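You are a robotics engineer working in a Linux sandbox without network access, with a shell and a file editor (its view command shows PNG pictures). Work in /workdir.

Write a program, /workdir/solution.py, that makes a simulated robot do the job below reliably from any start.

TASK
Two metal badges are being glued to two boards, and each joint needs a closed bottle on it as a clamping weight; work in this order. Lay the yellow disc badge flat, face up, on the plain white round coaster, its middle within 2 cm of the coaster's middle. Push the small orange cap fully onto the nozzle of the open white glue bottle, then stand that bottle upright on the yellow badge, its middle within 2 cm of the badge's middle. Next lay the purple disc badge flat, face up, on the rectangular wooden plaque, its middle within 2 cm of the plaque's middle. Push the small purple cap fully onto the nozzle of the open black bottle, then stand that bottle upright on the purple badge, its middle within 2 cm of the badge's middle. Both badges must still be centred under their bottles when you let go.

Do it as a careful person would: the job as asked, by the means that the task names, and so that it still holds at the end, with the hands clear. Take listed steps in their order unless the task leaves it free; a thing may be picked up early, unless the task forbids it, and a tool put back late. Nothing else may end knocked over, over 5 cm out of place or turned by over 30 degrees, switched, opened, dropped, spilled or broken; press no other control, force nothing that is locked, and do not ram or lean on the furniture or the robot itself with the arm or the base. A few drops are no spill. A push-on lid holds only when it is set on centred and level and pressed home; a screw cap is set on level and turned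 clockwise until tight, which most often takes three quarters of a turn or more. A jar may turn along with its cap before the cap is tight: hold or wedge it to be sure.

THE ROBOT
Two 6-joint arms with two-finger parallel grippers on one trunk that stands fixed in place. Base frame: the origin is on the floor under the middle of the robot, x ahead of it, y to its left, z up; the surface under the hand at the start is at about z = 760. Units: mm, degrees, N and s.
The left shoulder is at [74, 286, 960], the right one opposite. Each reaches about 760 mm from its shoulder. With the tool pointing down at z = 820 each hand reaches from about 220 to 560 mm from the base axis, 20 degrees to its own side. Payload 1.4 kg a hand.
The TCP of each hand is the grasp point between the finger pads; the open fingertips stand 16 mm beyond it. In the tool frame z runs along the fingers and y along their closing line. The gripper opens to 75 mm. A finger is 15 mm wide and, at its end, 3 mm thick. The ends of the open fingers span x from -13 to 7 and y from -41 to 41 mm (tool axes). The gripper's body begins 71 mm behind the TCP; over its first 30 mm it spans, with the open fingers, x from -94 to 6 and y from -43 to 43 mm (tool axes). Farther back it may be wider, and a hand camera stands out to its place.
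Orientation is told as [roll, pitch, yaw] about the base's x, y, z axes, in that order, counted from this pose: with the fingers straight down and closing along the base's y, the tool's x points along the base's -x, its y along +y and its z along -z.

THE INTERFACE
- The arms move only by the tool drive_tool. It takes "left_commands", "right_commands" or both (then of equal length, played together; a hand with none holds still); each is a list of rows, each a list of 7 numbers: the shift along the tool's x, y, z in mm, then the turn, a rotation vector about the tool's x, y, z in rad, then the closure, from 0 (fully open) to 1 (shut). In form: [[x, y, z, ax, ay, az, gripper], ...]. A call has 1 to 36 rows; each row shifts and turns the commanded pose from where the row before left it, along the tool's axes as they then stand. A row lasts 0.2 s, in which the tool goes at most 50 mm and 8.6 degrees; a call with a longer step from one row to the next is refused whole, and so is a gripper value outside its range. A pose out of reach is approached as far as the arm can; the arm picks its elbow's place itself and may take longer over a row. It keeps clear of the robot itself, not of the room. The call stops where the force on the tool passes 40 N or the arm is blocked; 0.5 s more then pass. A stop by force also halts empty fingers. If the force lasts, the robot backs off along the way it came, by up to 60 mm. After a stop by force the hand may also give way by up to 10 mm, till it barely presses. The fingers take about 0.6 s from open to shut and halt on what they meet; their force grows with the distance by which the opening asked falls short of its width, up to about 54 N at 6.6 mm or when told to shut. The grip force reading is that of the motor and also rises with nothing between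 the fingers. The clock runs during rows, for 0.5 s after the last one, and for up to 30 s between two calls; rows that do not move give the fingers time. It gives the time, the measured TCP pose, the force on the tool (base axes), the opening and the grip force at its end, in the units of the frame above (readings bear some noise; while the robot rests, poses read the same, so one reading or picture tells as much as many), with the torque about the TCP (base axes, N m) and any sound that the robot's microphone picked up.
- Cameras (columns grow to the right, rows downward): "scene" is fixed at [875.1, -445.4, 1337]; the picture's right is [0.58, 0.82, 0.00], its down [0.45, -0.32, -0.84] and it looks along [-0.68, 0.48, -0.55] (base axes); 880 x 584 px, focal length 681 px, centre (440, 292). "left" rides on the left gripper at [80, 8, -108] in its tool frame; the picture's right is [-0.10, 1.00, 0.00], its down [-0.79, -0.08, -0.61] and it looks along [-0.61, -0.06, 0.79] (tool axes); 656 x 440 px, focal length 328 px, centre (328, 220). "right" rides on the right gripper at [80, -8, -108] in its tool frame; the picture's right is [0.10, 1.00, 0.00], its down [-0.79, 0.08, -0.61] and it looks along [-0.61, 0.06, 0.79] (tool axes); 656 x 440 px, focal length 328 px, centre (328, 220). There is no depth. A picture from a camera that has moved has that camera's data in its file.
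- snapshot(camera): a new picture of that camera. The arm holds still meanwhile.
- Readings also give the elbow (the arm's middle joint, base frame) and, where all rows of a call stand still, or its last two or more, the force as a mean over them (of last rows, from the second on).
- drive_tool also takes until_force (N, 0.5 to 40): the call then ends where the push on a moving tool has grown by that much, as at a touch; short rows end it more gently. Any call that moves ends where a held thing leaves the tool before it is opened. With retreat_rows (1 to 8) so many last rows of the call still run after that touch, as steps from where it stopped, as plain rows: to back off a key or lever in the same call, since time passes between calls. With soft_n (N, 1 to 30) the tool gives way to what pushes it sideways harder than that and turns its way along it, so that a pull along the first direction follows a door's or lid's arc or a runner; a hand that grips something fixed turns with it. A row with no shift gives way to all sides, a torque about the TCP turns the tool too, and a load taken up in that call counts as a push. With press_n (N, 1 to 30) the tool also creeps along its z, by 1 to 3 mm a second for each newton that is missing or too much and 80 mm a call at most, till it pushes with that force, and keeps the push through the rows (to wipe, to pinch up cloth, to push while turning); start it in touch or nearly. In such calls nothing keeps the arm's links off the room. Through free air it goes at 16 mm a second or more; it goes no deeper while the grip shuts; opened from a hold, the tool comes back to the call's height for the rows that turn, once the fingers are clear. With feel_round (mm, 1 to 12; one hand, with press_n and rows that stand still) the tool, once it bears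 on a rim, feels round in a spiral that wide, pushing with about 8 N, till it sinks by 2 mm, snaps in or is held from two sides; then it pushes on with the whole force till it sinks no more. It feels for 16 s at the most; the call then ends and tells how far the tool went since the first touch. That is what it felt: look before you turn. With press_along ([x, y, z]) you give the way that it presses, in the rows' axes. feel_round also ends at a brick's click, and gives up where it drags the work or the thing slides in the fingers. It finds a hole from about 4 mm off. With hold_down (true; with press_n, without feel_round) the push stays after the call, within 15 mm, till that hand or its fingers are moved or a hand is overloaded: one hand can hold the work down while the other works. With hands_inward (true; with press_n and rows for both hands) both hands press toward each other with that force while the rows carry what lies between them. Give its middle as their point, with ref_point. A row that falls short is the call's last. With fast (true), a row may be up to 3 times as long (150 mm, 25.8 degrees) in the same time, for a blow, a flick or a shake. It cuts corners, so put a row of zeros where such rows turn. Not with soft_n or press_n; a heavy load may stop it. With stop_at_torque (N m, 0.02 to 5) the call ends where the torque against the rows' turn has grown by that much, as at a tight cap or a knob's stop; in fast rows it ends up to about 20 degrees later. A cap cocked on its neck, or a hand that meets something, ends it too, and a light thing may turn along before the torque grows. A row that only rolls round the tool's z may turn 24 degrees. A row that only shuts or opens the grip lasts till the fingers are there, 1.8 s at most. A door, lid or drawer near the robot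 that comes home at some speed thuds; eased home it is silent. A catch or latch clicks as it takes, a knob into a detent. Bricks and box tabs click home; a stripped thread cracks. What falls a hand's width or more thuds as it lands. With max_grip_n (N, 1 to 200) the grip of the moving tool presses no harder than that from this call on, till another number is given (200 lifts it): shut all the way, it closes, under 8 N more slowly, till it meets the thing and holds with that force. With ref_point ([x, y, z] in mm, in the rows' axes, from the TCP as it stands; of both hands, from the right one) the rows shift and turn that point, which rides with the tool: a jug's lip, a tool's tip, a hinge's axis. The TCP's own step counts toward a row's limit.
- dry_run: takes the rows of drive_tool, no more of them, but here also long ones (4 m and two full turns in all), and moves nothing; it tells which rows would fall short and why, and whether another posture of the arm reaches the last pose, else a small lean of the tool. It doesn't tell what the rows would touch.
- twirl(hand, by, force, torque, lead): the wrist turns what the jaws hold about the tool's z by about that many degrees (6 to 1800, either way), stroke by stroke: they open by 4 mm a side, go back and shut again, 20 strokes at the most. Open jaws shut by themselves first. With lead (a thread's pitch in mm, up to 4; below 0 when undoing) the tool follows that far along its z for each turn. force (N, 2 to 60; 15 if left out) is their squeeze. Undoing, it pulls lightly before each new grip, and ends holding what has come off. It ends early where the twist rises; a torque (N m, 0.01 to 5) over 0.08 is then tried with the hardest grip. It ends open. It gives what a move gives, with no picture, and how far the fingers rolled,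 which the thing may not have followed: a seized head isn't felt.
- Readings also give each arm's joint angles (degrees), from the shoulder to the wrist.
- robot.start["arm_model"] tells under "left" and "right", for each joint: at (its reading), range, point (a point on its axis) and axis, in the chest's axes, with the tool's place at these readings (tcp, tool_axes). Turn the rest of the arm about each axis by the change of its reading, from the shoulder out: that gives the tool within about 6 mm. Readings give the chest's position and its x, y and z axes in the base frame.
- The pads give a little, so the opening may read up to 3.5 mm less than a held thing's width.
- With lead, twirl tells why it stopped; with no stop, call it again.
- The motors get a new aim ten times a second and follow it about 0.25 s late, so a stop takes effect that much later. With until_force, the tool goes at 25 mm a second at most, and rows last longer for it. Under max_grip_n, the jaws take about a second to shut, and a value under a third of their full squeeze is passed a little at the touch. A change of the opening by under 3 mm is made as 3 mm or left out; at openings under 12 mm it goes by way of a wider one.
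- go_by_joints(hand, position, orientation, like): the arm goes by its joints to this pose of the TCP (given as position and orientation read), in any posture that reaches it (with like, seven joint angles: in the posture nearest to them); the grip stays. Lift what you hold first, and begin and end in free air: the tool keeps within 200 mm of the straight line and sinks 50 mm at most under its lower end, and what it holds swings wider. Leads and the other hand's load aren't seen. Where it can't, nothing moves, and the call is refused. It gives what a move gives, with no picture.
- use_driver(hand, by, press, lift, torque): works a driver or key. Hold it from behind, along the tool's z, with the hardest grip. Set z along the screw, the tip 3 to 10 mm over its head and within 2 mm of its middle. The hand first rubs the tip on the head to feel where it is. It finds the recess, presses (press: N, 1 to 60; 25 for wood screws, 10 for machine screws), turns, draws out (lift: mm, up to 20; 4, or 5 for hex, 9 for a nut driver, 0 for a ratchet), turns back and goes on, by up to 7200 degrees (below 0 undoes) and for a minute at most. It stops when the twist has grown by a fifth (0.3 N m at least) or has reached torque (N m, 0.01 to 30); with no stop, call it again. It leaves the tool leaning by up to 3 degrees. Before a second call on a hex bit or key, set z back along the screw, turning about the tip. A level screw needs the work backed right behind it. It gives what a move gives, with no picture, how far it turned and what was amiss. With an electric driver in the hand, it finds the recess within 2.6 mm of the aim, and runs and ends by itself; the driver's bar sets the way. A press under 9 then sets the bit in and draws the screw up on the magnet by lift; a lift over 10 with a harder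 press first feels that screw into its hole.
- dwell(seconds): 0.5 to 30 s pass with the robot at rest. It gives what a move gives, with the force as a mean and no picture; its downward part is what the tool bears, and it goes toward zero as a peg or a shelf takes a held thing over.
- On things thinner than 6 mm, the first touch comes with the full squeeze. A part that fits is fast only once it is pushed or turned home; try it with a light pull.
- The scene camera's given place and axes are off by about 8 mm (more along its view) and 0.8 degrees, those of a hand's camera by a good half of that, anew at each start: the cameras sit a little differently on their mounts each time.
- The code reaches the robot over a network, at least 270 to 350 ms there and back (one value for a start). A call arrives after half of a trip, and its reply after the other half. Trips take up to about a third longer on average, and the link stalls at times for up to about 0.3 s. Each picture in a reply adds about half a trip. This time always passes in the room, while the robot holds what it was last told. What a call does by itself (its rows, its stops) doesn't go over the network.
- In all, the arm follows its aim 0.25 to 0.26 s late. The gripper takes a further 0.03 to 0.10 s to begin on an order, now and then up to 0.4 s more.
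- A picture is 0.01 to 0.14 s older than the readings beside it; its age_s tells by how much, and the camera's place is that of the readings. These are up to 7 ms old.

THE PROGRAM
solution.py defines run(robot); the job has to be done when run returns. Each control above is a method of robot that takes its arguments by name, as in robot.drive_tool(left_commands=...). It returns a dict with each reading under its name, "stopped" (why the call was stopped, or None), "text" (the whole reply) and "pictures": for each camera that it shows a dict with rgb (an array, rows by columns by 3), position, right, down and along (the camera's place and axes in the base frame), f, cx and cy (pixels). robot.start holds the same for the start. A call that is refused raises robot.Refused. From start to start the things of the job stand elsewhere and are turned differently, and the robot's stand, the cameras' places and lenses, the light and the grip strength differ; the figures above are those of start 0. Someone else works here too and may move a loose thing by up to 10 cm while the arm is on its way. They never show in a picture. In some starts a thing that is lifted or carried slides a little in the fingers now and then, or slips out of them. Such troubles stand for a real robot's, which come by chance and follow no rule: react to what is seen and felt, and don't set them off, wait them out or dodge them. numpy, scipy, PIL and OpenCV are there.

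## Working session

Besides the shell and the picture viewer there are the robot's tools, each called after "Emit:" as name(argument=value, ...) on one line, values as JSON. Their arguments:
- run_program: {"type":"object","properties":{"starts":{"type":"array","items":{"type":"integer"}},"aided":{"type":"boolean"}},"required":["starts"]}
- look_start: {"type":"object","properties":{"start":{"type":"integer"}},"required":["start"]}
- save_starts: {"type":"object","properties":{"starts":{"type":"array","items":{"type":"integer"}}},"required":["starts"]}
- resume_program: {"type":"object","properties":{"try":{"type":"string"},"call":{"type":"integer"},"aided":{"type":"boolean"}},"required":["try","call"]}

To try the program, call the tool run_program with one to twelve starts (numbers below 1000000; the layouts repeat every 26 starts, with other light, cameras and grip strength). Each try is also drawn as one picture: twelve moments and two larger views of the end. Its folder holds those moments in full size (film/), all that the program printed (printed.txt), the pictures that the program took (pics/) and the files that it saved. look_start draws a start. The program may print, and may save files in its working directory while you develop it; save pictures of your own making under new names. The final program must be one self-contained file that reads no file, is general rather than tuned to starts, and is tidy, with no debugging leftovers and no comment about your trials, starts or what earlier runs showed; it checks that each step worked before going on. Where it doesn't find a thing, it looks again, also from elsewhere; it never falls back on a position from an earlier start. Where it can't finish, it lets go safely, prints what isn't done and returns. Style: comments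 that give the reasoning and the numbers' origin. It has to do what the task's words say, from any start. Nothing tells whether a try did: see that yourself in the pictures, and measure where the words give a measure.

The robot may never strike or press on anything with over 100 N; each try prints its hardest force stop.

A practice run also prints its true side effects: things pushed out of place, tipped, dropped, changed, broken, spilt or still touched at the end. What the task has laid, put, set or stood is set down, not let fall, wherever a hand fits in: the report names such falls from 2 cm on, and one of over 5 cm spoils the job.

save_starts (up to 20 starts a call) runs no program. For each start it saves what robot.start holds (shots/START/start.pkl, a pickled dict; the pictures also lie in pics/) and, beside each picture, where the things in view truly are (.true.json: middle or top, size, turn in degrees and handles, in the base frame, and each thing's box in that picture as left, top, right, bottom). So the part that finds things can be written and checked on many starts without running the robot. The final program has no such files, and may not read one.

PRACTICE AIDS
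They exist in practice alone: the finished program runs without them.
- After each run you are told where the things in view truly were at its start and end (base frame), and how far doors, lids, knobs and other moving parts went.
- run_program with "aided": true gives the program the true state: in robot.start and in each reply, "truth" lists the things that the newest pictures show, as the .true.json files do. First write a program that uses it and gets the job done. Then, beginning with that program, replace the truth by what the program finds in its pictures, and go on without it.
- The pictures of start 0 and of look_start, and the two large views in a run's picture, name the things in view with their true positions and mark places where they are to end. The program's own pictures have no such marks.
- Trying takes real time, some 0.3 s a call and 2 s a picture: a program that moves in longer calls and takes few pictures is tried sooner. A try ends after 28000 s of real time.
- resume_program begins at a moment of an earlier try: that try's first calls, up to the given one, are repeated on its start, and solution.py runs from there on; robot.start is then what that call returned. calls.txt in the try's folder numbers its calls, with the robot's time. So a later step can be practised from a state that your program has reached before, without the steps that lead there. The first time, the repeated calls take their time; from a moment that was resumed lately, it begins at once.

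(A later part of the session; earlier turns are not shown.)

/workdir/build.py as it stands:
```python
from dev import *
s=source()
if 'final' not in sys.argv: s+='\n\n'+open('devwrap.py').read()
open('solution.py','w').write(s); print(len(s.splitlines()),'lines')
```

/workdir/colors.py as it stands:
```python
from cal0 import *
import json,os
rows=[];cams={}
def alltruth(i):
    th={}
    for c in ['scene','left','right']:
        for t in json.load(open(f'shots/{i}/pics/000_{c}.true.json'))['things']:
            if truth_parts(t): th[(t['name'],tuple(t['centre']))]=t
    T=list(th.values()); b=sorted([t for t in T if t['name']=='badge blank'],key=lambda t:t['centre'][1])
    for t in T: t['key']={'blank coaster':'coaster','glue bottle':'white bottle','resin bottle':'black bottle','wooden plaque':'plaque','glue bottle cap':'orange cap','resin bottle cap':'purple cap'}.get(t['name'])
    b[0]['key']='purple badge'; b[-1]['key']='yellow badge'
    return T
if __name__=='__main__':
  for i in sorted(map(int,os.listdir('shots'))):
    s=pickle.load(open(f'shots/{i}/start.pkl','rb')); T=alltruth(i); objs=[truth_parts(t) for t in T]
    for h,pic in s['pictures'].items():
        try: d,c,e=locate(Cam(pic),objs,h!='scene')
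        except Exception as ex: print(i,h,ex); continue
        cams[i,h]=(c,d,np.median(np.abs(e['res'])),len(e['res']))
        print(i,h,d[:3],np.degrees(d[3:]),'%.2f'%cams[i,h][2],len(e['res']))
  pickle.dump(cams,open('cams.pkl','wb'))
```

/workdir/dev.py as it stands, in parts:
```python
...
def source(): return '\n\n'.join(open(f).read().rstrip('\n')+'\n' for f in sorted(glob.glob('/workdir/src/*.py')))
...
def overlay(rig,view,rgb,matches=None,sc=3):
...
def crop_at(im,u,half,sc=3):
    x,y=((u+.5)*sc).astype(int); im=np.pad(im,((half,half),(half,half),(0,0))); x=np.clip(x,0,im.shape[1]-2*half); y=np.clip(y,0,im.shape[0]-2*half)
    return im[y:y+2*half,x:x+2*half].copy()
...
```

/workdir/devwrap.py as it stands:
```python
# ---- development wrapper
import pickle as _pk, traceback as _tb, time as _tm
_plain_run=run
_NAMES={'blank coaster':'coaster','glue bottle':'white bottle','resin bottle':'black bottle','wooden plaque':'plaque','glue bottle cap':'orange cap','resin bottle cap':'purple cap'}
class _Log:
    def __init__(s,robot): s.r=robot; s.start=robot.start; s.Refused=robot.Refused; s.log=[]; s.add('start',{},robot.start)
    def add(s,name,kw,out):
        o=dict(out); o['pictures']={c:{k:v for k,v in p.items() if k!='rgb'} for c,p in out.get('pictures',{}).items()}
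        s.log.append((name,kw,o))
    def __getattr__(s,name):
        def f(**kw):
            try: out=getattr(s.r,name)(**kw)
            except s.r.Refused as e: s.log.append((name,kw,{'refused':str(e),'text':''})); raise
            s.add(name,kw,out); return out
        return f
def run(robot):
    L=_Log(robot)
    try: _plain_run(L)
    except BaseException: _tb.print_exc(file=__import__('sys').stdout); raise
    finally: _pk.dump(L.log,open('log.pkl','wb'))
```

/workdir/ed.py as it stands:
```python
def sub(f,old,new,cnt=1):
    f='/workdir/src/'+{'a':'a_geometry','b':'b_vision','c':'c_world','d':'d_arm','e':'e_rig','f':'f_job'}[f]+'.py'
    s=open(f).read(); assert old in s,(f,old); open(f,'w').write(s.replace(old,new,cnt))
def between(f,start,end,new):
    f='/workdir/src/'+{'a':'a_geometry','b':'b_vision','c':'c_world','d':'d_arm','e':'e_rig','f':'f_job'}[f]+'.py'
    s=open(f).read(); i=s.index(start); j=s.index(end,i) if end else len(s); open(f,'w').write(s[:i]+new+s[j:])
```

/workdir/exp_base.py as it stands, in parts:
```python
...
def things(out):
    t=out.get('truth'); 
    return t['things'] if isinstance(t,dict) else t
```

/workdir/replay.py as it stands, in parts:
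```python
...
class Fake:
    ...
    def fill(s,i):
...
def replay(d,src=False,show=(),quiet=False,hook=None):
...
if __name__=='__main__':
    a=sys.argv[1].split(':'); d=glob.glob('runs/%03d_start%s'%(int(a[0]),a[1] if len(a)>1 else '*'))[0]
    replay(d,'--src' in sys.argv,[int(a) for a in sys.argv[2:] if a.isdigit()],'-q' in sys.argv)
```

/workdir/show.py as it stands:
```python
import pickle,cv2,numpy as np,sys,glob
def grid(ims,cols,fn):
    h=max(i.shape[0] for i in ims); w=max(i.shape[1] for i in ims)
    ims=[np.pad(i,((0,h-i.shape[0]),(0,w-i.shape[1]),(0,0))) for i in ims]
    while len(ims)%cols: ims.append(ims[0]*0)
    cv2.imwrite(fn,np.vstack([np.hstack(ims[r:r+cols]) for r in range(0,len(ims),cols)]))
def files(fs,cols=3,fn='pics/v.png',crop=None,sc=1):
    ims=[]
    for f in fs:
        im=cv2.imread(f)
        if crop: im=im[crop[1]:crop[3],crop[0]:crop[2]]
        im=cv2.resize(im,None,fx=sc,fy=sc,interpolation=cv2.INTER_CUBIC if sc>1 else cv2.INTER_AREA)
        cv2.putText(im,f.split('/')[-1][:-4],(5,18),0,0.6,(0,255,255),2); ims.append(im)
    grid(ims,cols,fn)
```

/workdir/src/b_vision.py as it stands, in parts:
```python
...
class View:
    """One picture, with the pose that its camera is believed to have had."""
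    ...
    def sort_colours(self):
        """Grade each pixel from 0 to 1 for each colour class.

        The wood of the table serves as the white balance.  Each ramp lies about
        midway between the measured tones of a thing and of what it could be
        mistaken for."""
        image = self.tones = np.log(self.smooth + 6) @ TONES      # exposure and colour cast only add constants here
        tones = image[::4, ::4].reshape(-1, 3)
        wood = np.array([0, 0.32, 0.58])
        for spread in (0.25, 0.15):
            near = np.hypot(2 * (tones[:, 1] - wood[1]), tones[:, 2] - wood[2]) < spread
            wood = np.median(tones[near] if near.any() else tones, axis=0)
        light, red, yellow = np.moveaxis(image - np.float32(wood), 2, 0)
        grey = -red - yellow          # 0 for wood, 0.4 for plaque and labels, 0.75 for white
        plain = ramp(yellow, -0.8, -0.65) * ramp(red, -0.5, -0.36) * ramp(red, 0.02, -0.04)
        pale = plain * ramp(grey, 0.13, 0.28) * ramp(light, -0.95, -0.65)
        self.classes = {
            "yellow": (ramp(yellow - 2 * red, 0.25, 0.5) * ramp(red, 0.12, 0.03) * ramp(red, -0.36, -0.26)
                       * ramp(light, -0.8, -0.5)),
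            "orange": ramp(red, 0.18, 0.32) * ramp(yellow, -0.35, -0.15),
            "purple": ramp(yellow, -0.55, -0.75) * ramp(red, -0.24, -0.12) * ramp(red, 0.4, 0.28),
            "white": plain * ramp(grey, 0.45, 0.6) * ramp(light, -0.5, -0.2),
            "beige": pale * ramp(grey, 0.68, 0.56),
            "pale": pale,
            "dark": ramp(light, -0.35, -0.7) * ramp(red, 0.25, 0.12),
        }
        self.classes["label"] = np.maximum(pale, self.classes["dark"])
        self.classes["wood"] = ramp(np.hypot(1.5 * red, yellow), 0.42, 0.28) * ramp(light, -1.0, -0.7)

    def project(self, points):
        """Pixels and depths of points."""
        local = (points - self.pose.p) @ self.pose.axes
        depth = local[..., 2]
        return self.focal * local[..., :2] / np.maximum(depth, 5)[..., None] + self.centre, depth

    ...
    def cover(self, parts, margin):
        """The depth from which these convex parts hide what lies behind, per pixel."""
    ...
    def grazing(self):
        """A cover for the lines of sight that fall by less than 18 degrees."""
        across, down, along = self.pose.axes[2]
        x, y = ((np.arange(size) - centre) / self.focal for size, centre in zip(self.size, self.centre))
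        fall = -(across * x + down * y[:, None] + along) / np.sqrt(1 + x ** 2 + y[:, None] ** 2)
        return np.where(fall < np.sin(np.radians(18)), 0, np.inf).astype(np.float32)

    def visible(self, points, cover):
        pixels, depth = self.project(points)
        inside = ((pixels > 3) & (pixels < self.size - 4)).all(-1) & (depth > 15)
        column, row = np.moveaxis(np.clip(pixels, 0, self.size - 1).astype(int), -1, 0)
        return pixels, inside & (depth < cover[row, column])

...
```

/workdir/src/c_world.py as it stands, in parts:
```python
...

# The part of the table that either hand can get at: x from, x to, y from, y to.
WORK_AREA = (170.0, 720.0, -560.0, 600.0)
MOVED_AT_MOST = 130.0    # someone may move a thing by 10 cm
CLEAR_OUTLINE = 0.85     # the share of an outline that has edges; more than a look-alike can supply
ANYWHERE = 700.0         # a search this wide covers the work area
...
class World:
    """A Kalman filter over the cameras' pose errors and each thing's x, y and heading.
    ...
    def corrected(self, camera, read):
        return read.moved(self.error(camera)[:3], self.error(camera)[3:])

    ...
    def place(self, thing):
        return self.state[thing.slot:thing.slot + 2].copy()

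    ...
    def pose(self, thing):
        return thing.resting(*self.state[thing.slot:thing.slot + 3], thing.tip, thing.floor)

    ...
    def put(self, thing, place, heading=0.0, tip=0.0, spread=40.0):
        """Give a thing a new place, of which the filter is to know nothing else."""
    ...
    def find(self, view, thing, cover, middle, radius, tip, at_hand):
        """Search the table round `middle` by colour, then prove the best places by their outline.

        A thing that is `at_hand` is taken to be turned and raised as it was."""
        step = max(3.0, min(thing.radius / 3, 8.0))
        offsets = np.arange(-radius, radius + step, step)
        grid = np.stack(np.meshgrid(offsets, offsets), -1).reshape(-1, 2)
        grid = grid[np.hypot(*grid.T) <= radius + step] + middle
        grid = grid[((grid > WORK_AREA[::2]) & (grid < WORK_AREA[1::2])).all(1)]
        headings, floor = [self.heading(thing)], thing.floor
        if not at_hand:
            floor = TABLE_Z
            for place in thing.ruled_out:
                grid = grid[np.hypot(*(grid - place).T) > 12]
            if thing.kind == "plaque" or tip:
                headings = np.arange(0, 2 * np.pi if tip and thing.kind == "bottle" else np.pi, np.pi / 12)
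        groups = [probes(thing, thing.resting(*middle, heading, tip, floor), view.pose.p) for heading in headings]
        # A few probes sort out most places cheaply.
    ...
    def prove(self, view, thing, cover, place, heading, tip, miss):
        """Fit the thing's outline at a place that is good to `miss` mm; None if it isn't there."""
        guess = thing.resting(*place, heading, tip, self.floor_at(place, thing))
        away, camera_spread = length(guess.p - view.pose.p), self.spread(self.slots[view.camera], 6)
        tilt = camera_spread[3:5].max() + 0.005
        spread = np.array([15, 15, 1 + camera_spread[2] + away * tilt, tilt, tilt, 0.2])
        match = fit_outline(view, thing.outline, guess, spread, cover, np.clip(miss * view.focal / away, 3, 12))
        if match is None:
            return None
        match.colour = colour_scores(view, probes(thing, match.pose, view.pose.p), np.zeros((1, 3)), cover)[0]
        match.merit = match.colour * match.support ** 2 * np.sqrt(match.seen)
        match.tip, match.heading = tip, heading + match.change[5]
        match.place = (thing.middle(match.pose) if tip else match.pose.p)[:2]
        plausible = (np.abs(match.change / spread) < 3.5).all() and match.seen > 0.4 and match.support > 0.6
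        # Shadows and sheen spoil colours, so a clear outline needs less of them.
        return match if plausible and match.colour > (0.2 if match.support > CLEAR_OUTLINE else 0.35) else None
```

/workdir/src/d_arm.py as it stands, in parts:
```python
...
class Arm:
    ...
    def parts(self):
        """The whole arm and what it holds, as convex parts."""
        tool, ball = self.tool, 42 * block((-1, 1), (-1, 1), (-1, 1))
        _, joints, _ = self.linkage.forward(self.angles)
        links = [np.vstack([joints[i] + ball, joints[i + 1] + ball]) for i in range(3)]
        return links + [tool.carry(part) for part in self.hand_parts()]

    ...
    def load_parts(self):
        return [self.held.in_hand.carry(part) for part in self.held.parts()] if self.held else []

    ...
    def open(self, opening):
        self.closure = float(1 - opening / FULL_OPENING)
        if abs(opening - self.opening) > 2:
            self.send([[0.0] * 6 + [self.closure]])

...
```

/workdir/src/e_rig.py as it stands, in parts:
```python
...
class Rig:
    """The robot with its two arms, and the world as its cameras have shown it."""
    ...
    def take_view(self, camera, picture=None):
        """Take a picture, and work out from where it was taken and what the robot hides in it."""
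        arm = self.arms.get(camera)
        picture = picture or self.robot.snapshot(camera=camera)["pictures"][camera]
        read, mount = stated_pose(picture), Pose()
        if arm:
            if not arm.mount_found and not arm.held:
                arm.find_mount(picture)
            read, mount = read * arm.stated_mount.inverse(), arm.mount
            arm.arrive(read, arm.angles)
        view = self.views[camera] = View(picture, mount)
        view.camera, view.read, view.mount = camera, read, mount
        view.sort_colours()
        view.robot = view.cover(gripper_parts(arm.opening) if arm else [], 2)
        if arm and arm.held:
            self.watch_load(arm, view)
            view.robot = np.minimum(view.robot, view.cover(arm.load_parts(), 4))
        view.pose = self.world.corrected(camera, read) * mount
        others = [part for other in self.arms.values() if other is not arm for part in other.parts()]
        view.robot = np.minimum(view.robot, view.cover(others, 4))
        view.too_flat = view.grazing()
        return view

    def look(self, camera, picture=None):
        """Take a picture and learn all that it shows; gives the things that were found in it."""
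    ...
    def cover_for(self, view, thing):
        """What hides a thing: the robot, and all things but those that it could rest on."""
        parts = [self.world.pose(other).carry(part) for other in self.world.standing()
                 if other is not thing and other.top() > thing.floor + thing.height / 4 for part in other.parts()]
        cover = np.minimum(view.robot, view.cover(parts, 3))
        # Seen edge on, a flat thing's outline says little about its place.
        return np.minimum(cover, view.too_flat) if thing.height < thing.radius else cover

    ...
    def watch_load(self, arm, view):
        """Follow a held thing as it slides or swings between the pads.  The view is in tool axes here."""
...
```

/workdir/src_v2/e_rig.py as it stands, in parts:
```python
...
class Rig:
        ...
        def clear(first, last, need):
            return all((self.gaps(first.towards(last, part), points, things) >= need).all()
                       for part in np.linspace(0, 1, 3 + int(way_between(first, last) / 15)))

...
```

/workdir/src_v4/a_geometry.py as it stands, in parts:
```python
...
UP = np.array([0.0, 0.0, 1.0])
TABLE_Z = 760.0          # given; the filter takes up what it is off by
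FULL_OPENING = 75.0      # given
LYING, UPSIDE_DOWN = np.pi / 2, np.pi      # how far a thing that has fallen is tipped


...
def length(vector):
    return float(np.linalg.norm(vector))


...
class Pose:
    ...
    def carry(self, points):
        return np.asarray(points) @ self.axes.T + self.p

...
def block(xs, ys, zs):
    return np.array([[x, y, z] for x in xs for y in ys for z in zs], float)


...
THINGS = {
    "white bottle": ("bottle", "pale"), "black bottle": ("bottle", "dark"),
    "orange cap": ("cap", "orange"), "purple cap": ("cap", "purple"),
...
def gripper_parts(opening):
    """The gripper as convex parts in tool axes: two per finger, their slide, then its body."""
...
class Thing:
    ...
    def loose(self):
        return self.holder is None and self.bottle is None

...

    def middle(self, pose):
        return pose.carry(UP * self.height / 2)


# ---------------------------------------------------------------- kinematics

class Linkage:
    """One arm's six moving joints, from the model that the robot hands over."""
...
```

```bash
cd /workdir; cat > colors5.py <<'EOF'
import pickle,numpy as np
np.set_printoptions(precision=2,suppress=True,linewidth=200)
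D=pickle.load(open('tones.pkl','rb'))
q=lambda a:np.percentile(a,[0,2,16,50,84,98,100])
R=[r for r in D if r['c']=='scene']
for r in R: r['near']=np.median(np.vstack([r[k] for k in r if isinstance(k,tuple) and not k[2] and 'bottle' not in k[0]]),0)
R=[r for r in R if ('plaque',0,True) in r]
R.sort(key=lambda r:-(np.median(r['plaque',0,True],0)-r['wood'])[2])
for r in R[:8]+R[-3:]: print(r['i'],'wood',r['wood'],'near',r['near'],'plaque',np.median(r['plaque',0,True],0),'coaster',np.median(r.get(('coaster',0,True),[[0,0,0]]),0))
for cams in (('scene',),('left','right')):
    R=[r for r in D if r['c'] in cams and r['nseen']>=3]; print(cams,len(R))
    for r in R: r['near']=np.median(np.vstack([r[k] for k in r if isinstance(k,tuple) and not k[2] and 'bottle' not in k[0]]),0)
    W=np.array([r['near']-r['wood'] for r in R]); print('near-wood light',q(W[:,0]),'red',q(W[:,1]),'yel',q(W[:,2]))
    for k in sorted({k for r in R for k in r if isinstance(k,tuple) and k[2]}):
        if 'bottle' in k[0] and k[1]==0: continue
        A=np.array([np.median(r[k],0)-r['near'] for r in R if k in r])
        print('%-14s%d'%k[:2],len(A),'L',q(A[:,0]),'R',q(A[:,1])[[0,3,6]],'Y',q(A[:,2])[[0,3,6]],'G',q(-A[:,1]-A[:,2]))
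EOF
python3 colors5.py
```

```text
2014 wood [4.56 0.35 0.4 ] near [4.7  0.4  0.65] plaque [4.88 0.27 0.37] coaster [5.3  0.12 0.11]
124 wood [4.56 0.29 0.55] near [4.73 0.34 0.8 ] plaque [4.96 0.19 0.51] coaster [5.25 0.06 0.26]
2121 wood [4.51 0.33 0.41] near [4.6  0.39 0.66] plaque [4.69 0.26 0.37] coaster [5.12 0.11 0.14]
2155 wood [4.67 0.33 0.5 ] near [4.66 0.36 0.63] plaque [4.87 0.23 0.39] coaster [5.17 0.1  0.15]
2119 wood [4.95 0.31 0.5 ] near [4.96 0.33 0.55] plaque [5.02 0.23 0.39] coaster [5.46 0.08 0.11]
38 wood [4.97 0.32 0.51] near [4.92 0.33 0.5 ] plaque [5.04 0.24 0.38] coaster [5.46 0.07 0.12]
8 wood [4.84 0.3  0.53] near [4.92 0.29 0.51] plaque [4.98 0.21 0.39] coaster [5.42 0.07 0.13]
2016 wood [4.76 0.36 0.5 ] near [4.74 0.38 0.55] plaque [4.82 0.28 0.36] coaster [5.15 0.13 0.14]
24 wood [4.95 0.34 0.65] near [4.99 0.34 0.65] plaque [5.22 0.21 0.35] coaster [5.45 0.08 0.13]
2059 wood [4.82 0.23 0.52] near [4.96 0.2  0.45] plaque [5.15 0.08 0.21] coaster [ 5.41 -0.05 -0.02]
2085 wood [4.98 0.27 0.6 ] near [5.02 0.27 0.61] plaque [5.25 0.13 0.29] coaster [5.48 0.01 0.07]
('scene',) 206
near-wood light [-0.15 -0.12 -0.07 -0.02  0.02  0.1   0.16] red [-0.04 -0.03 -0.01  0.    0.01  0.03  0.06] yel [-0.1  -0.06 -0.03 -0.01  0.01  0.1   0.25]
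black bottle  1 204 L [-1.03 -0.84  0.01  0.08  0.2   0.32  0.37] R [-0.21 -0.15 -0.08] Y [-0.54 -0.28 -0.18] G [0.28 0.3  0.35 0.43 0.53 0.57 0.75]
black bottle  2 204 L [-1.26 -1.18 -1.12 -1.04 -0.89 -0.8  -0.7 ] R [-0.27 -0.21 -0.16] Y [-0.62 -0.5  -0.39] G [0.57 0.59 0.64 0.71 0.81 0.86 0.88]
coaster       0 190 L [0.33 0.37 0.42 0.48 0.54 0.6  0.68] R [-0.32 -0.25 -0.21] Y [-0.54 -0.45 -0.36] G [0.57 0.62 0.65 0.71 0.78 0.81 0.81]
orange cap    0 204 L [-1.12 -1.06 -0.99 -0.81 -0.61 -0.38 -0.12] R [0.34 0.52 0.62] Y [-0.01  0.55  0.87] G [-1.46 -1.39 -1.28 -1.06 -0.85 -0.62 -0.33]
plaque        0 200 L [0.01 0.03 0.08 0.15 0.23 0.3  0.35] R [-0.16 -0.12 -0.06] Y [-0.32 -0.21 -0.11] G [0.17 0.21 0.27 0.33 0.4  0.45 0.46]
purple badge  0 204 L [-0.54 -0.47 -0.32 -0.25 -0.19 -0.06  0.1 ] R [-0.05  0.08  0.13] Y [-1.21 -1.02 -0.62] G [0.66 0.83 0.89 0.95 1.06 1.09 1.1 ]
purple cap    0 204 L [-1.05 -1.02 -0.94 -0.77 -0.59 -0.4  -0.34] R [-0.01  0.1   0.2 ] Y [-1.09 -0.89 -0.68] G [0.49 0.59 0.68 0.8  0.96 1.02 1.05]
white bottle  1 188 L [-0.19 -0.16 -0.07  0.04  0.16  0.28  0.37] R [-0.21 -0.14 -0.06] Y [-0.38 -0.28 -0.11] G [0.18 0.23 0.32 0.42 0.51 0.56 0.59]
white bottle  2 205 L [-0.17 -0.12 -0.06  0.05  0.18  0.52  0.6 ] R [-0.28 -0.21 -0.16] Y [-0.55 -0.39 -0.28] G [0.45 0.48 0.54 0.6  0.7  0.78 0.83]
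yellow badge  0 196 L [0.16 0.18 0.22 0.28 0.33 0.38 0.44] R [-0.14 -0.09 -0.05] Y [0.17 0.65 0.87] G [-0.79 -0.75 -0.65 -0.56 -0.45 -0.28 -0.06]
('left', 'right') 401
near-wood light [-0.21 -0.14 -0.05  0.02  0.08  0.31  0.54] red [-0.04 -0.03 -0.02 -0.01 -0.    0.    0.01] yel [-0.03 -0.03 -0.03 -0.02 -0.    0.1   0.2 ]
black bottle  1 193 L [-0.06 -0.05 -0.    0.07  0.16  0.23  0.28] R [-0.19 -0.16 -0.13] Y [-0.37 -0.34 -0.3 ] G [0.44 0.45 0.47 0.5  0.52 0.55 0.56]
black bottle  2 171 L [-1.24 -1.17 -1.06 -0.96 -0.84 -0.76 -0.66] R [-0.27 -0.24 -0.18] Y [-0.62 -0.58 -0.48] G [0.66 0.77 0.79 0.82 0.84 0.86 0.86]
coaster       0 305 L [0.35 0.39 0.44 0.48 0.51 0.55 0.57] R [-0.36 -0.26 -0.24] Y [-0.6  -0.51 -0.48] G [0.73 0.74 0.76 0.77 0.78 0.83 0.91]
orange cap    0 344 L [-0.98 -0.74 -0.6  -0.47 -0.28 -0.17 -0.16] R [0.39 0.45 0.56] Y [0.19 0.32 0.54] G [-1.06 -1.   -0.86 -0.77 -0.7  -0.66 -0.59]
plaque        0 290 L [-0.03  0.06  0.12  0.18  0.27  0.31  0.43] R [-0.15 -0.13 -0.09] Y [-0.32 -0.26 -0.23] G [0.33 0.35 0.37 0.39 0.41 0.43 0.46]
purple badge  0 358 L [-0.43 -0.41 -0.31 -0.26 -0.2  -0.17 -0.12] R [0.04 0.1  0.13] Y [-1.21 -1.15 -1.03] G [0.98 1.01 1.03 1.05 1.07 1.09 1.1 ]
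purple cap    0 371 L [-0.94 -0.9  -0.56 -0.45 -0.33 -0.26 -0.22] R [-0.03  0.03  0.15] Y [-1.15 -1.08 -0.95] G [0.81 0.86 1.02 1.05 1.08 1.12 1.15]
white bottle  1 210 L [-0.13 -0.03  0.05  0.12  0.22  0.34  0.5 ] R [-0.2  -0.17 -0.12] Y [-0.39 -0.34 -0.29] G [0.41 0.44 0.47 0.51 0.55 0.57 0.59]
white bottle  2 180 L [-0.1  -0.07  0.03  0.17  0.39  0.6   0.78] R [-0.35 -0.24 -0.18] Y [-0.53 -0.47 -0.42] G [0.62 0.62 0.66 0.71 0.76 0.8  0.85]
yellow badge  0 400 L [0.18 0.21 0.24 0.28 0.33 0.47 0.54] R [-0.17 -0.1  -0.08] Y [0.2  0.74 0.93] G [-0.83 -0.76 -0.71 -0.64 -0.55 -0.38 -0.03]
```

```bash
cd /workdir; cat > /tmp/p3.py <<'EOF'
import sys; sys.path.insert(0,'/workdir')
from ed import *
sub('c','''# The part of the table that either hand can get at: x from, x to, y from, y to.
WORK_AREA = (170.0, 720.0, -560.0, 600.0)
''','')
sub('a','''FULL_OPENING = 75.0      # given
''','''FULL_OPENING = 75.0      # given
WORK_AREA = (170.0, 720.0, -560.0, 600.0)      # what either hand can get at: x from, x to, y from, y to
''')
sub('b','''        The wood of the table serves as the white balance.  Each ramp lies about
        midway between the measured tones of a thing and of what it could be
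        mistaken for."""''','''        The wood of the table serves as the white balance; floor and walls are left
        out, as warm light makes them look alike.  Each ramp lies about midway
        between the measured tones of a thing and of what it could be mistaken for."""''')
sub('b','''        tones = image[::4, ::4].reshape(-1, 3)
        wood = np.array([0, 0.32, 0.58])
        for spread in (0.25, 0.15):
''','''        table = block(np.linspace(*WORK_AREA[:2], 6), np.linspace(*WORK_AREA[2:], 12), (TABLE_Z,))
        on_table = np.isfinite(self.cover([table], 0)[::4, ::4])
        tones = image[::4, ::4][on_table | (on_table.mean() < 0.02)]
        wood = np.array([0, 0.33, 0.64])      # its tones in average light
        for spread in (0.27, 0.2, 0.15):
''')
sub('b','''        self.classes["label"] = np.maximum(pale, self.classes["dark"])
''','''        self.classes["milky"] = pale * (1 - self.classes["dark"])      # no pixel may speak for both bottles
        self.classes["label"] = np.maximum(pale, self.classes["dark"])
''')
sub('a','''"white bottle": ("bottle", "pale")''','''"white bottle": ("bottle", "milky")''')
between('e','''        view = self.views[camera] = View(picture, mount)''','''        return view

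    def look(''','''        view = self.views[camera] = View(picture, self.world.corrected(camera, read) * mount)
        view.camera, view.read, view.mount = camera, read, mount
        view.sort_colours()
        view.too_flat = view.grazing()
        view.robot = view.cover([part for other in self.arms.values() if other is not arm for part in other.parts()], 4)
        if arm:
            pose, view.pose = view.pose, mount      # the hand itself is known best in tool axes
            view.robot = np.minimum(view.robot, view.cover(gripper_parts(arm.opening), 2))
            if arm.held:
                self.watch_load(arm, view)
                view.robot = np.minimum(view.robot, view.cover(arm.load_parts(), 4))
            view.pose = pose
''')
EOF
python3 /tmp/p3.py; sed -n 26,52p src/e_rig.py; cat ed.py
cat > colors6.py <<'EOF'
"""Tones of the bottles' shoulders and of the wood reference over logged tries (poses from the solution that ran)."""
from replay import *
new={}; exec(source(),new); out=[]
def hook(ns,job,F,camera,seen,rec):
    old=job.views[camera]; v=new['View'](F.fill(F.i)['pictures'][camera],new['Pose'](old.pose.p,old.pose.axes)); 
    got={}; med=np.median
    v.sort_colours(); R={'d':F.d,'i':F.i,'c':camera}
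    def ref(v):
        m=v.classes['wood']>.9; return np.median(v.tones[m],0) if m.any() else np.zeros(3)
    for k,t in job.things.items():
        if not(t.known and t.loose()): continue
        cov=job.cover_for(old,t)
        for j,(col,pts,ins) in enumerate(ns['probes'](t,job.world.pose(t),old.pose.p)):
            px,sn=old.visible(pts,cov)
            if ins and sn.mean()>.6:
                ncol='milky' if (k,j)==('white bottle',2) else col
                R[k,j]=(t in seen,ns['sample'](old.classes[col],px[sn]).mean(),ns['sample'](v.classes[ncol],px[sn]).mean(),ns['sample'](v.classes['milky'],px[sn]).mean(),ns['sample'](v.classes['dark'],px[sn]).mean())
    out.append(R)
for a in sys.argv[2:]:
    r,s=a.split(':'); replay(glob.glob('runs/%03d_start%s'%(int(r),s))[0],quiet=True,hook=hook)
pickle.dump(out,open(sys.argv[1],'wb'))
EOF
(python3 colors6.py /tmp/c6a.pkl 22:116 22:117 22:118 22:119 22:120 22:121 19:104 19:105 19:106 19:107 >/tmp/a.log 2>&1 &) ; time python3 colors6.py /tmp/c6b.pkl 22:122 22:123 22:125 22:126 22:127 19:108 19:109 19:110 19:111 19:112 > /tmp/b.log 2>&1; grep -v "^Bring\|^Done" /tmp/a.log /tmp/b.log | head
```

```text
        self.views = {}         # the latest of each camera
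        self.setbacks = 0       # in a row

    def take_view(self, camera, picture=None):
        """Take a picture, and work out from where it was taken and what the robot hides in it."""
        arm = self.arms.get(camera)
        picture = picture or self.robot.snapshot(camera=camera)["pictures"][camera]
        read, mount = stated_pose(picture), Pose()
        if arm:
            if not arm.mount_found and not arm.held:
                arm.find_mount(picture)
            read, mount = read * arm.stated_mount.inverse(), arm.mount
            arm.arrive(read, arm.angles)
        view = self.views[camera] = View(picture, self.world.corrected(camera, read) * mount)
        view.camera, view.read, view.mount = camera, read, mount
        view.sort_colours()
        view.too_flat = view.grazing()
        view.robot = view.cover([part for other in self.arms.values() if other is not arm for part in other.parts()], 4)
        if arm:
            pose, view.pose = view.pose, mount      # the hand itself is known best in tool axes
            view.robot = np.minimum(view.robot, view.cover(gripper_parts(arm.opening), 2))
            if arm.held:
                self.watch_load(arm, view)
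                view.robot = np.minimum(view.robot, view.cover(arm.load_parts(), 4))
            view.pose = pose
        return view

def sub(f,old,new,cnt=1):
    f='/workdir/src/'+{'a':'a_geometry','b':'b_vision','c':'c_world','d':'d_arm','e':'e_rig','f':'f_job'}[f]+'.py'
    s=open(f).read(); assert old in s,(f,old); open(f,'w').write(s.replace(old,new,cnt))
def between(f,start,end,new):
    f='/workdir/src/'+{'a':'a_geometry','b':'b_vision','c':'c_world','d':'d_arm','e':'e_rig','f':'f_job'}[f]+'.py'
    s=open(f).read(); i=s.index(start); j=s.index(end,i) if end else len(s); open(f,'w').write(s[:i]+new+s[j:])
/tmp/b.log:Setback: the black bottle has slid in the fingers.
/tmp/b.log:Setback: the yellow badge has been moved.
/tmp/b.log:Setback: the yellow badge is not where it was.
real	8m17.450s
user	6m43.750s
sys	0m8.493s
```

```bash
cd /workdir; sleep 20; ls -la /tmp/c6?.pkl; cat > colors7.py <<'EOF'
import pickle,numpy as np
np.set_printoptions(precision=2,suppress=True,linewidth=200)
D=pickle.load(open('/tmp/c6a.pkl','rb'))+pickle.load(open('/tmp/c6b.pkl','rb'))
q=lambda a:np.percentile(a,[0,1,5,16,50])
for k in sorted({k for r in D for k in r if isinstance(k,tuple)}):
    A=np.array([r[k] for r in D if k in r]); S=A[A[:,0]>0]
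    print('%-14s%d'%k,len(A),len(S),'old',q(S[:,1]),'new',q(S[:,2]),'| all new',q(A[:,2]), *(('milky max',np.percentile(A[:,3],[95,99,100]),'dark max',np.percentile(A[:,4],[95,99,100])) if k[1]==2 else ()))
for r in D:
    for k in r:
        if isinstance(k,tuple) and r[k][0] and r[k][2]<0.5 and r[k][1]>r[k][2]+.2: print(r['d'],r['i'],r['c'],k,np.array(r[k]))
EOF
python3 colors7.py | head -60
```

```text
-rw-r--r-- 1 agent agent 185915 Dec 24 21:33 /tmp/c6a.pkl
-rw-r--r-- 1 agent agent 185360 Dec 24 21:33 /tmp/c6b.pkl
black bottle  0 419 344 old [0.87 0.94 0.99 1.   1.  ] new [0.94 0.98 0.99 1.   1.  ] | all new [0.94 0.98 1.   1.   1.  ]
black bottle  1 388 338 old [0.7  0.74 0.83 0.9  1.  ] new [0.7  0.74 0.83 0.9  1.  ] | all new [0.7  0.75 0.83 0.92 1.  ]
black bottle  2 337 334 old [0.65 0.73 0.83 0.9  1.  ] new [0.65 0.71 0.81 0.9  1.  ] | all new [0.15 0.68 0.8  0.89 1.  ] milky max [0.2  0.32 0.85] dark max [1. 1. 1.]
coaster       0 341 337 old [0.82 0.95 1.   1.   1.  ] new [0.93 0.99 1.   1.   1.  ] | all new [0.93 0.99 1.   1.   1.  ]
orange cap    0 172 172 old [0.57 0.74 0.94 1.   1.  ] new [0.54 0.73 0.94 1.   1.  ] | all new [0.54 0.73 0.94 1.   1.  ]
plaque        0 608 608 old [0.69 0.84 0.96 1.   1.  ] new [0.77 0.92 0.98 1.   1.  ] | all new [0.77 0.92 0.98 1.   1.  ]
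purple badge  0 427 425 old [0.8  0.81 0.88 0.96 1.  ] new [0.8  0.81 0.87 0.96 1.  ] | all new [0.29 0.81 0.87 0.96 1.  ]
purple cap    0 381 380 old [0.67 0.76 0.97 1.   1.  ] new [0.67 0.78 0.97 1.   1.  ] | all new [0.67 0.78 0.97 1.   1.  ]
white bottle  0 544 408 old [0.6  0.76 0.99 1.   1.  ] new [0.72 0.83 0.99 1.   1.  ] | all new [0.72 0.85 0.99 1.   1.  ]
white bottle  1 512 407 old [0.52 0.69 0.97 1.   1.  ] new [0.6  0.79 0.97 1.   1.  ] | all new [0.6  0.7  0.97 1.   1.  ]
white bottle  2 395 388 old [0.65 0.74 0.76 0.88 1.  ] new [0.65 0.75 0.76 0.88 1.  ] | all new [0.63 0.65 0.75 0.88 1.  ] milky max [1. 1. 1.] dark max [0.04 0.14 0.24]
yellow badge  0 317 315 old [0.29 0.5  0.74 0.87 0.99] new [0.32 0.5  0.74 0.88 0.99] | all new [0.32 0.35 0.73 0.87 0.99]
```

```bash
cd /workdir; cat > t_margin.py <<'EOF'
from dev import *
exec(source())
from colors import alltruth
np.set_printoptions(precision=1,suppress=True,linewidth=190)
class Fake:
    def __init__(s,st): s.start=st
starts=sorted(map(int,os.listdir('shots')))[int(sys.argv[1])::2]
op=World.prove; got=[]
def prove(self,view,thing,*a):
    m=op(self,view,thing,*a)
    if m: got.append((view.camera,thing.name,m.place,m.merit,m.support,m.colour,m.seen))
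    return m
World.prove=prove
for i in starts:
    s=pickle.load(open(f'shots/{i}/start.pkl','rb')); T={t['key']:np.array(t['centre'][:2]) for t in alltruth(i)}
    rig=Rig(Fake(s)); got.clear(); n=[]
    for c in ('scene','left','right'): n.append(len(rig.look(c,s['pictures'][c])))
    E={k:rig.world.place(t)-T[k] for k,t in rig.things.items() if t.known and k in T}
    m=np.median(list(E.values()),0)
    print(i,all(a.mount_found for a in rig.arms.values()),n,'unknown',[k for k,t in rig.things.items() if not t.known],{k:(e-m).round(0).tolist() for k,e in E.items() if length(e-m)>6})
    # false candidates: search every picture afresh for each thing with its true place ruled out
    for c in ('scene','left','right'):
        v=rig.views[c]
        for k,t in rig.things.items():
            if k not in T: continue
            t.ruled_out=[]; cover=np.minimum(v.robot,v.cover([rig.world.pose(t).carry(p) for p in t.parts()],6)*0) if t.known else v.robot
            cover=np.where(np.isnan(cover),v.robot,cover)
            if t.height<t.radius: cover=np.minimum(cover,v.too_flat)
            f=rig.world.find(v,t,cover,np.reshape(WORK_AREA,(2,2)).mean(1),ANYWHERE,0.0,False)
            if f and length(f.place-T[k])>35 and f.merit>.25: print('FALSE',i,c,k,f.place-T[k],'merit %.2f sup %.2f col %.2f seen %.2f'%(f.merit,f.support,f.colour,f.seen))
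EOF
(python3 -W ignore t_margin.py 0 > /tmp/m0.txt 2>&1 &); python3 -W ignore t_margin.py 1 > /tmp/m1.txt 2>&1; sleep 15; cat /tmp/m?.txt | grep -vc FALSE; cat /tmp/m?.txt | grep -v FALSE | grep -v "unknown \[\] {}"; cat /tmp/m?.txt | grep FALSE | awk '{for(i=1;i<=NF;i++) if($i=="merit") print $(i+1),$0}' | sort -r | head -30
```

```text
206
38 True [7, 3, 4] unknown ['white bottle'] {}
2006 True [6, 7, 6] unknown ['white bottle'] {}
2076 True [6, 7, 1] unknown ['white bottle'] {}
2110 True [7, 7, 7] unknown ['white bottle'] {}
29 True [7, 7, 7] unknown ['black bottle'] {}
2007 True [7, 7, 6] unknown ['white bottle'] {}
2015 True [7, 3, 6] unknown ['black bottle'] {}
2019 True [7, 3, 4] unknown ['black bottle'] {}
2029 True [7, 3, 4] unknown ['white bottle'] {}
2031 True [7, 7, 7] unknown ['white bottle'] {}
2037 True [7, 7, 6] unknown ['white bottle'] {}
2045 True [7, 3, 7] unknown ['black bottle'] {}
2059 True [7, 3, 7] unknown ['black bottle'] {}
2061 True [6, 7, 6] unknown ['white bottle'] {}
2081 True [7, 3, 4] unknown ['white bottle'] {}
2129 True [6, 7, 7] unknown ['black bottle'] {}
0.57 FALSE 2074 scene plaque [-264.   209.7] merit 0.57 sup 0.83 col 0.83 seen 1.00
0.55 FALSE 4 scene plaque [-253.3  221.6] merit 0.55 sup 0.83 col 0.79 seen 1.00
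0.51 FALSE 2051 scene plaque [-258.1 -122.5] merit 0.51 sup 0.78 col 0.84 seen 1.00
0.48 FALSE 2046 scene plaque [-278.5  402. ] merit 0.48 sup 0.78 col 0.85 seen 0.88
0.47 FALSE 2103 scene plaque [-256.4 -232.7] merit 0.47 sup 0.77 col 0.79 seen 1.00
0.44 FALSE 37 scene plaque [-286.3 -166.1] merit 0.44 sup 0.73 col 0.82 seen 1.00
0.44 FALSE 2102 scene plaque [-266.5   98.8] merit 0.44 sup 0.74 col 0.82 seen 1.00
0.44 FALSE 11 scene plaque [-244.4 -386.7] merit 0.44 sup 0.80 col 0.79 seen 0.73
0.43 FALSE 34 scene plaque [-266.1 -114.1] merit 0.43 sup 0.71 col 0.84 seen 1.00
0.43 FALSE 2100 right orange cap [255.4 508.5] merit 0.43 sup 0.83 col 0.90 seen 0.48
0.43 FALSE 2098 scene plaque [-268.3 -267.4] merit 0.43 sup 0.79 col 0.72 seen 0.89
0.43 FALSE 2010 scene purple cap [  -4.6 -189.4] merit 0.43 sup 0.82 col 0.65 seen 1.00
0.41 FALSE 2079 scene plaque [-266.3 -163.9] merit 0.41 sup 0.74 col 0.75 seen 1.00
0.41 FALSE 2023 right orange cap [264.  516.7] merit 0.41 sup 0.82 col 0.90 seen 0.46
0.41 FALSE 2001 scene plaque [-247.7 -164.5] merit 0.41 sup 0.70 col 0.82 seen 1.00
0.40 FALSE 2149 left white bottle [  13.  -459.5] merit 0.40 sup 0.98 col 0.43 seen 0.95
0.40 FALSE 2008 right orange cap [258.7 517. ] merit 0.40 sup 0.82 col 0.87 seen 0.46
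0.40 FALSE 2005 scene plaque [-259.4  158.4] merit 0.40 sup 0.71 col 0.80 seen 1.00
0.39 FALSE 5001 scene plaque [-269.4  503.2] merit 0.39 sup 0.76 col 0.67 seen 1.00
0.39 FALSE 30 scene plaque [-260.9  409.4] merit 0.39 sup 0.72 col 0.74 seen 1.00
0.39 FALSE 27 left plaque [129.3 647.6] merit 0.39 sup 0.94 col 0.68 seen 0.43
0.39 FALSE 2054 left orange cap [259.7 517.3] merit 0.39 sup 0.76 col 0.68 seen 1.00
0.38 FALSE 2088 scene purple cap [ -16.9 -176.1] merit 0.38 sup 0.76 col 0.66 seen 1.00
0.38 FALSE 2019 scene orange cap [250.4 512. ] merit 0.38 sup 0.76 col 0.65 seen 1.00
0.38 FALSE 2016 scene purple cap [   7.3 -179. ] merit 0.38 sup 0.64 col 0.94 seen 1.00
0.38 FALSE 2009 scene plaque [-274.1 -216.7] merit 0.38 sup 0.72 col 0.73 seen 1.00
0.38 FALSE 2001 left purple badge [ 341.8 -145.5] merit 0.38 sup 0.85 col 0.75 seen 0.52
0.37 FALSE 2126 scene plaque [-276.4 -248.8] merit 0.37 sup 0.77 col 0.77 seen 0.67
0.37 FALSE 2054 left plaque [  3.3 657.5] merit 0.37 sup 0.76 col 0.73 seen 0.77
0.37 FALSE 2035 scene purple cap [  -7.6 -188.3] merit 0.37 sup 0.70 col 0.75 seen 1.00
```

```bash
cd /workdir; cat > /tmp/v.py <<'EOF'
import sys; sys.path.insert(0,'/workdir')
from dev import *
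exec(source())
from colors import alltruth
from show import grid
class Fake:
    def __init__(s,st): s.start=st
ims=[]
for i,off in ((2074,(-264,209.7)),(4,(-253.3,221.6)),(2051,(-258,-122.5)),(2046,(-278,402))):
    s=pickle.load(open(f'shots/{i}/start.pkl','rb')); T={t['key']:np.array(t['centre'][:2]) for t in alltruth(i)}
    rig=Rig(Fake(s))
    for c in ('scene','left','right'): rig.look(c,s['pictures'][c])
    v=rig.views['scene']; t=rig.things['plaque']; f=rig.world.find(v,t,v.robot,T['plaque']+off,20,0.0,False); print(f.place)
    rig.world.put(t,f.place,f.heading)
    im=overlay(rig,v,s['pictures']['scene']['rgb'],None,2); ims.append(crop_at(im,v.project(np.r_[f.place,770])[0],220,2))
grid(ims,2,'pics/v.png')
EOF
python3 /tmp/v.py
```

```text
[186.08 139.7 ]
[196.71 151.64]
[ 192.09 -142.53]
[171.69 332.05]
```

View /workdir/pics/v.png

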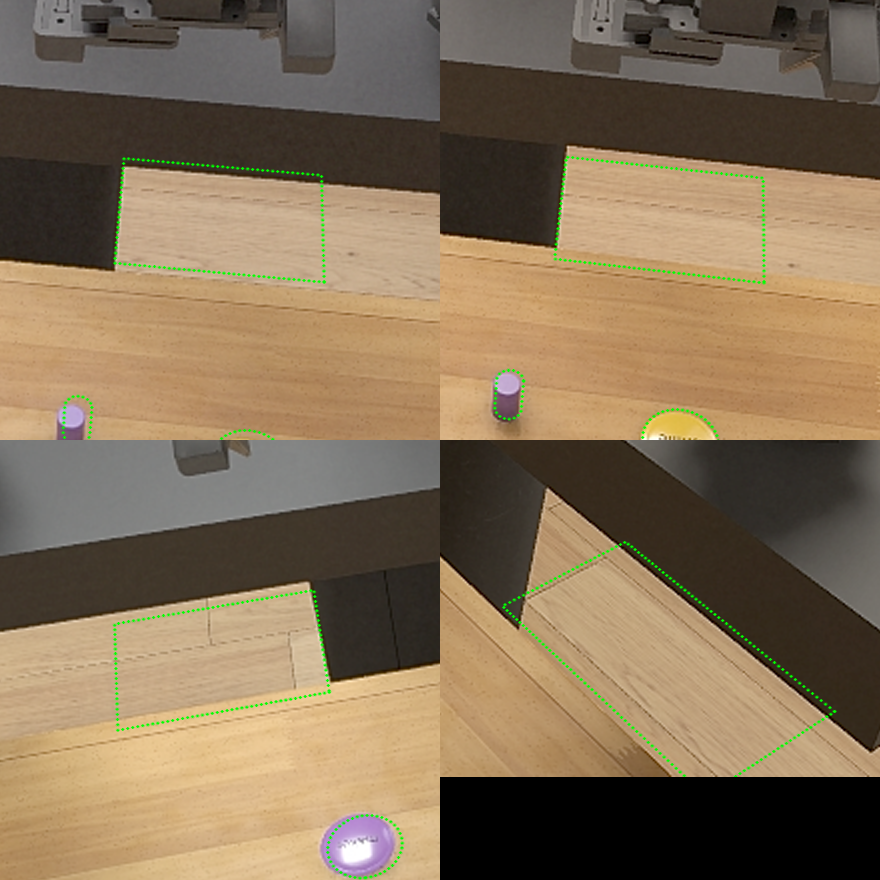

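```bash
cd /workdir; cat > t_true.py <<'EOF'
from dev import *
exec(source())
from colors import alltruth
class Fake:
    def __init__(s,st): s.start=st
starts=sorted(map(int,os.listdir('shots')))[int(sys.argv[1])::2]
oa=Rig.seek_anew; got=[]
def anew(self,view,thing):
    k=thing.known; m=oa(self,view,thing)
    if m and not k: got.append((i,view.camera,thing.name,m.merit,m.support,m.colour,m.seen))
    return m
Rig.seek_anew=anew
for i in starts:
    s=pickle.load(open(f'shots/{i}/start.pkl','rb')); rig=Rig(Fake(s))
    for c in ('scene','left','right'): rig.look(c,s['pictures'][c])
pickle.dump(got,open(f'/tmp/tr{sys.argv[1]}.pkl','wb'))
EOF
(python3 t_true.py 0 &); python3 t_true.py 1; sleep 12; python3 - <<'EOF'
import pickle,numpy as np
np.set_printoptions(precision=2,suppress=True,linewidth=200)
G=pickle.load(open('/tmp/tr0.pkl','rb'))+pickle.load(open('/tmp/tr1.pkl','rb'))
for n in sorted({g[2] for g in G}):
    A=np.array([g[3:] for g in G if g[2]==n]); print('%-13s'%n,len(A),'scene',sum(g[1]=='scene' for g in G if g[2]==n),'merit',np.percentile(A[:,0],[0,2,10,50]),'sup',np.percentile(A[:,1],[0,2,10,50]),'unclear&<.6',((A[:,1]<.85)&(A[:,0]<.6)).sum())
EOF
```

```text
black bottle  200 scene 195 merit [0.46 0.54 0.6  0.83] sup [0.84 0.87 0.9  0.95] unclear&<.6 3
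coaster       206 scene 203 merit [0.45 0.48 0.59 1.  ] sup [0.76 0.76 0.84 1.  ] unclear&<.6 21
orange cap    206 scene 204 merit [0.58 0.7  0.84 1.  ] sup [0.95 0.96 1.   1.  ] unclear&<.6 0
plaque        206 scene 203 merit [0.52 0.58 0.68 0.97] sup [0.8  0.84 0.89 0.99] unclear&<.6 4
purple badge  206 scene 204 merit [0.5  0.69 0.83 0.92] sup [0.86 0.91 0.97 1.  ] unclear&<.6 0
purple cap    206 scene 204 merit [0.77 0.84 0.93 1.  ] sup [1. 1. 1. 1.] unclear&<.6 0
white bottle  196 scene 184 merit [0.45 0.48 0.57 0.89] sup [0.74 0.78 0.86 0.99] unclear&<.6 16
yellow badge  206 scene 196 merit [0.5  0.61 0.69 0.85] sup [0.87 0.93 1.   1.  ] unclear&<.6 0
```

```bash
cd /workdir; cat > /tmp/p4.py <<'EOF'
import sys; sys.path.insert(0,'/workdir')
from ed import *
sub('a','''    def middle(self, pose):
        return pose.carry(UP * self.height / 2)
''','''    def middle(self, pose):
        return pose.carry(UP * self.height / 2)

    def in_work_area(self, places):
        """Whether it would lie mostly inside; at the near end, the floor shows beyond the table's edge."""
        return ((places - self.radius / 2 > WORK_AREA[::2]) & (places + self.radius / 2 < WORK_AREA[1::2])).all(-1)
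''')
sub('c','''        grid = grid[((grid > WORK_AREA[::2]) & (grid < WORK_AREA[1::2])).all(1)]
''','''        grid = grid[thing.in_work_area(grid)]
''')
sub('c','''        plausible = (np.abs(match.change / spread) < 3.5).all() and match.seen > 0.4 and match.support > 0.6
''','''        plausible = (thing.in_work_area(match.place) and (np.abs(match.change / spread) < 3.5).all()
                     and match.seen > 0.4 and match.support > 0.6)
''')
EOF
python3 /tmp/p4.py; (python3 -W ignore t_margin.py 0 > /tmp/m0.txt 2>&1 &); python3 -W ignore t_margin.py 1 > /tmp/m1.txt 2>&1; sleep 15; cat /tmp/m?.txt | grep -vc FALSE; cat /tmp/m?.txt | grep -v FALSE | grep -v "unknown \[\] {}" | wc -l; cat /tmp/m?.txt | grep -v FALSE | grep -v "{}"; cat /tmp/m?.txt | grep FALSE | awk '{for(i=1;i<=NF;i++) if($i=="merit") print $(i+1),$0}' | sort -r | head -8; python3 build.py
```

```text
206
16
0.43 FALSE 2100 right orange cap [255.4 508.5] merit 0.43 sup 0.83 col 0.90 seen 0.48
0.43 FALSE 2010 scene purple cap [  -4.6 -189.4] merit 0.43 sup 0.82 col 0.65 seen 1.00
0.41 FALSE 2023 right orange cap [264.  516.7] merit 0.41 sup 0.82 col 0.90 seen 0.46
0.40 FALSE 2149 left white bottle [  13.  -459.5] merit 0.40 sup 0.98 col 0.43 seen 0.95
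0.40 FALSE 2008 right orange cap [258.7 517. ] merit 0.40 sup 0.82 col 0.87 seen 0.46
0.39 FALSE 2054 left orange cap [259.7 517.3] merit 0.39 sup 0.76 col 0.68 seen 1.00
0.38 FALSE 2088 scene purple cap [ -16.9 -176.1] merit 0.38 sup 0.76 col 0.66 seen 1.00
0.38 FALSE 2019 scene orange cap [250.4 512. ] merit 0.38 sup 0.76 col 0.65 seen 1.00
1793 lines
```

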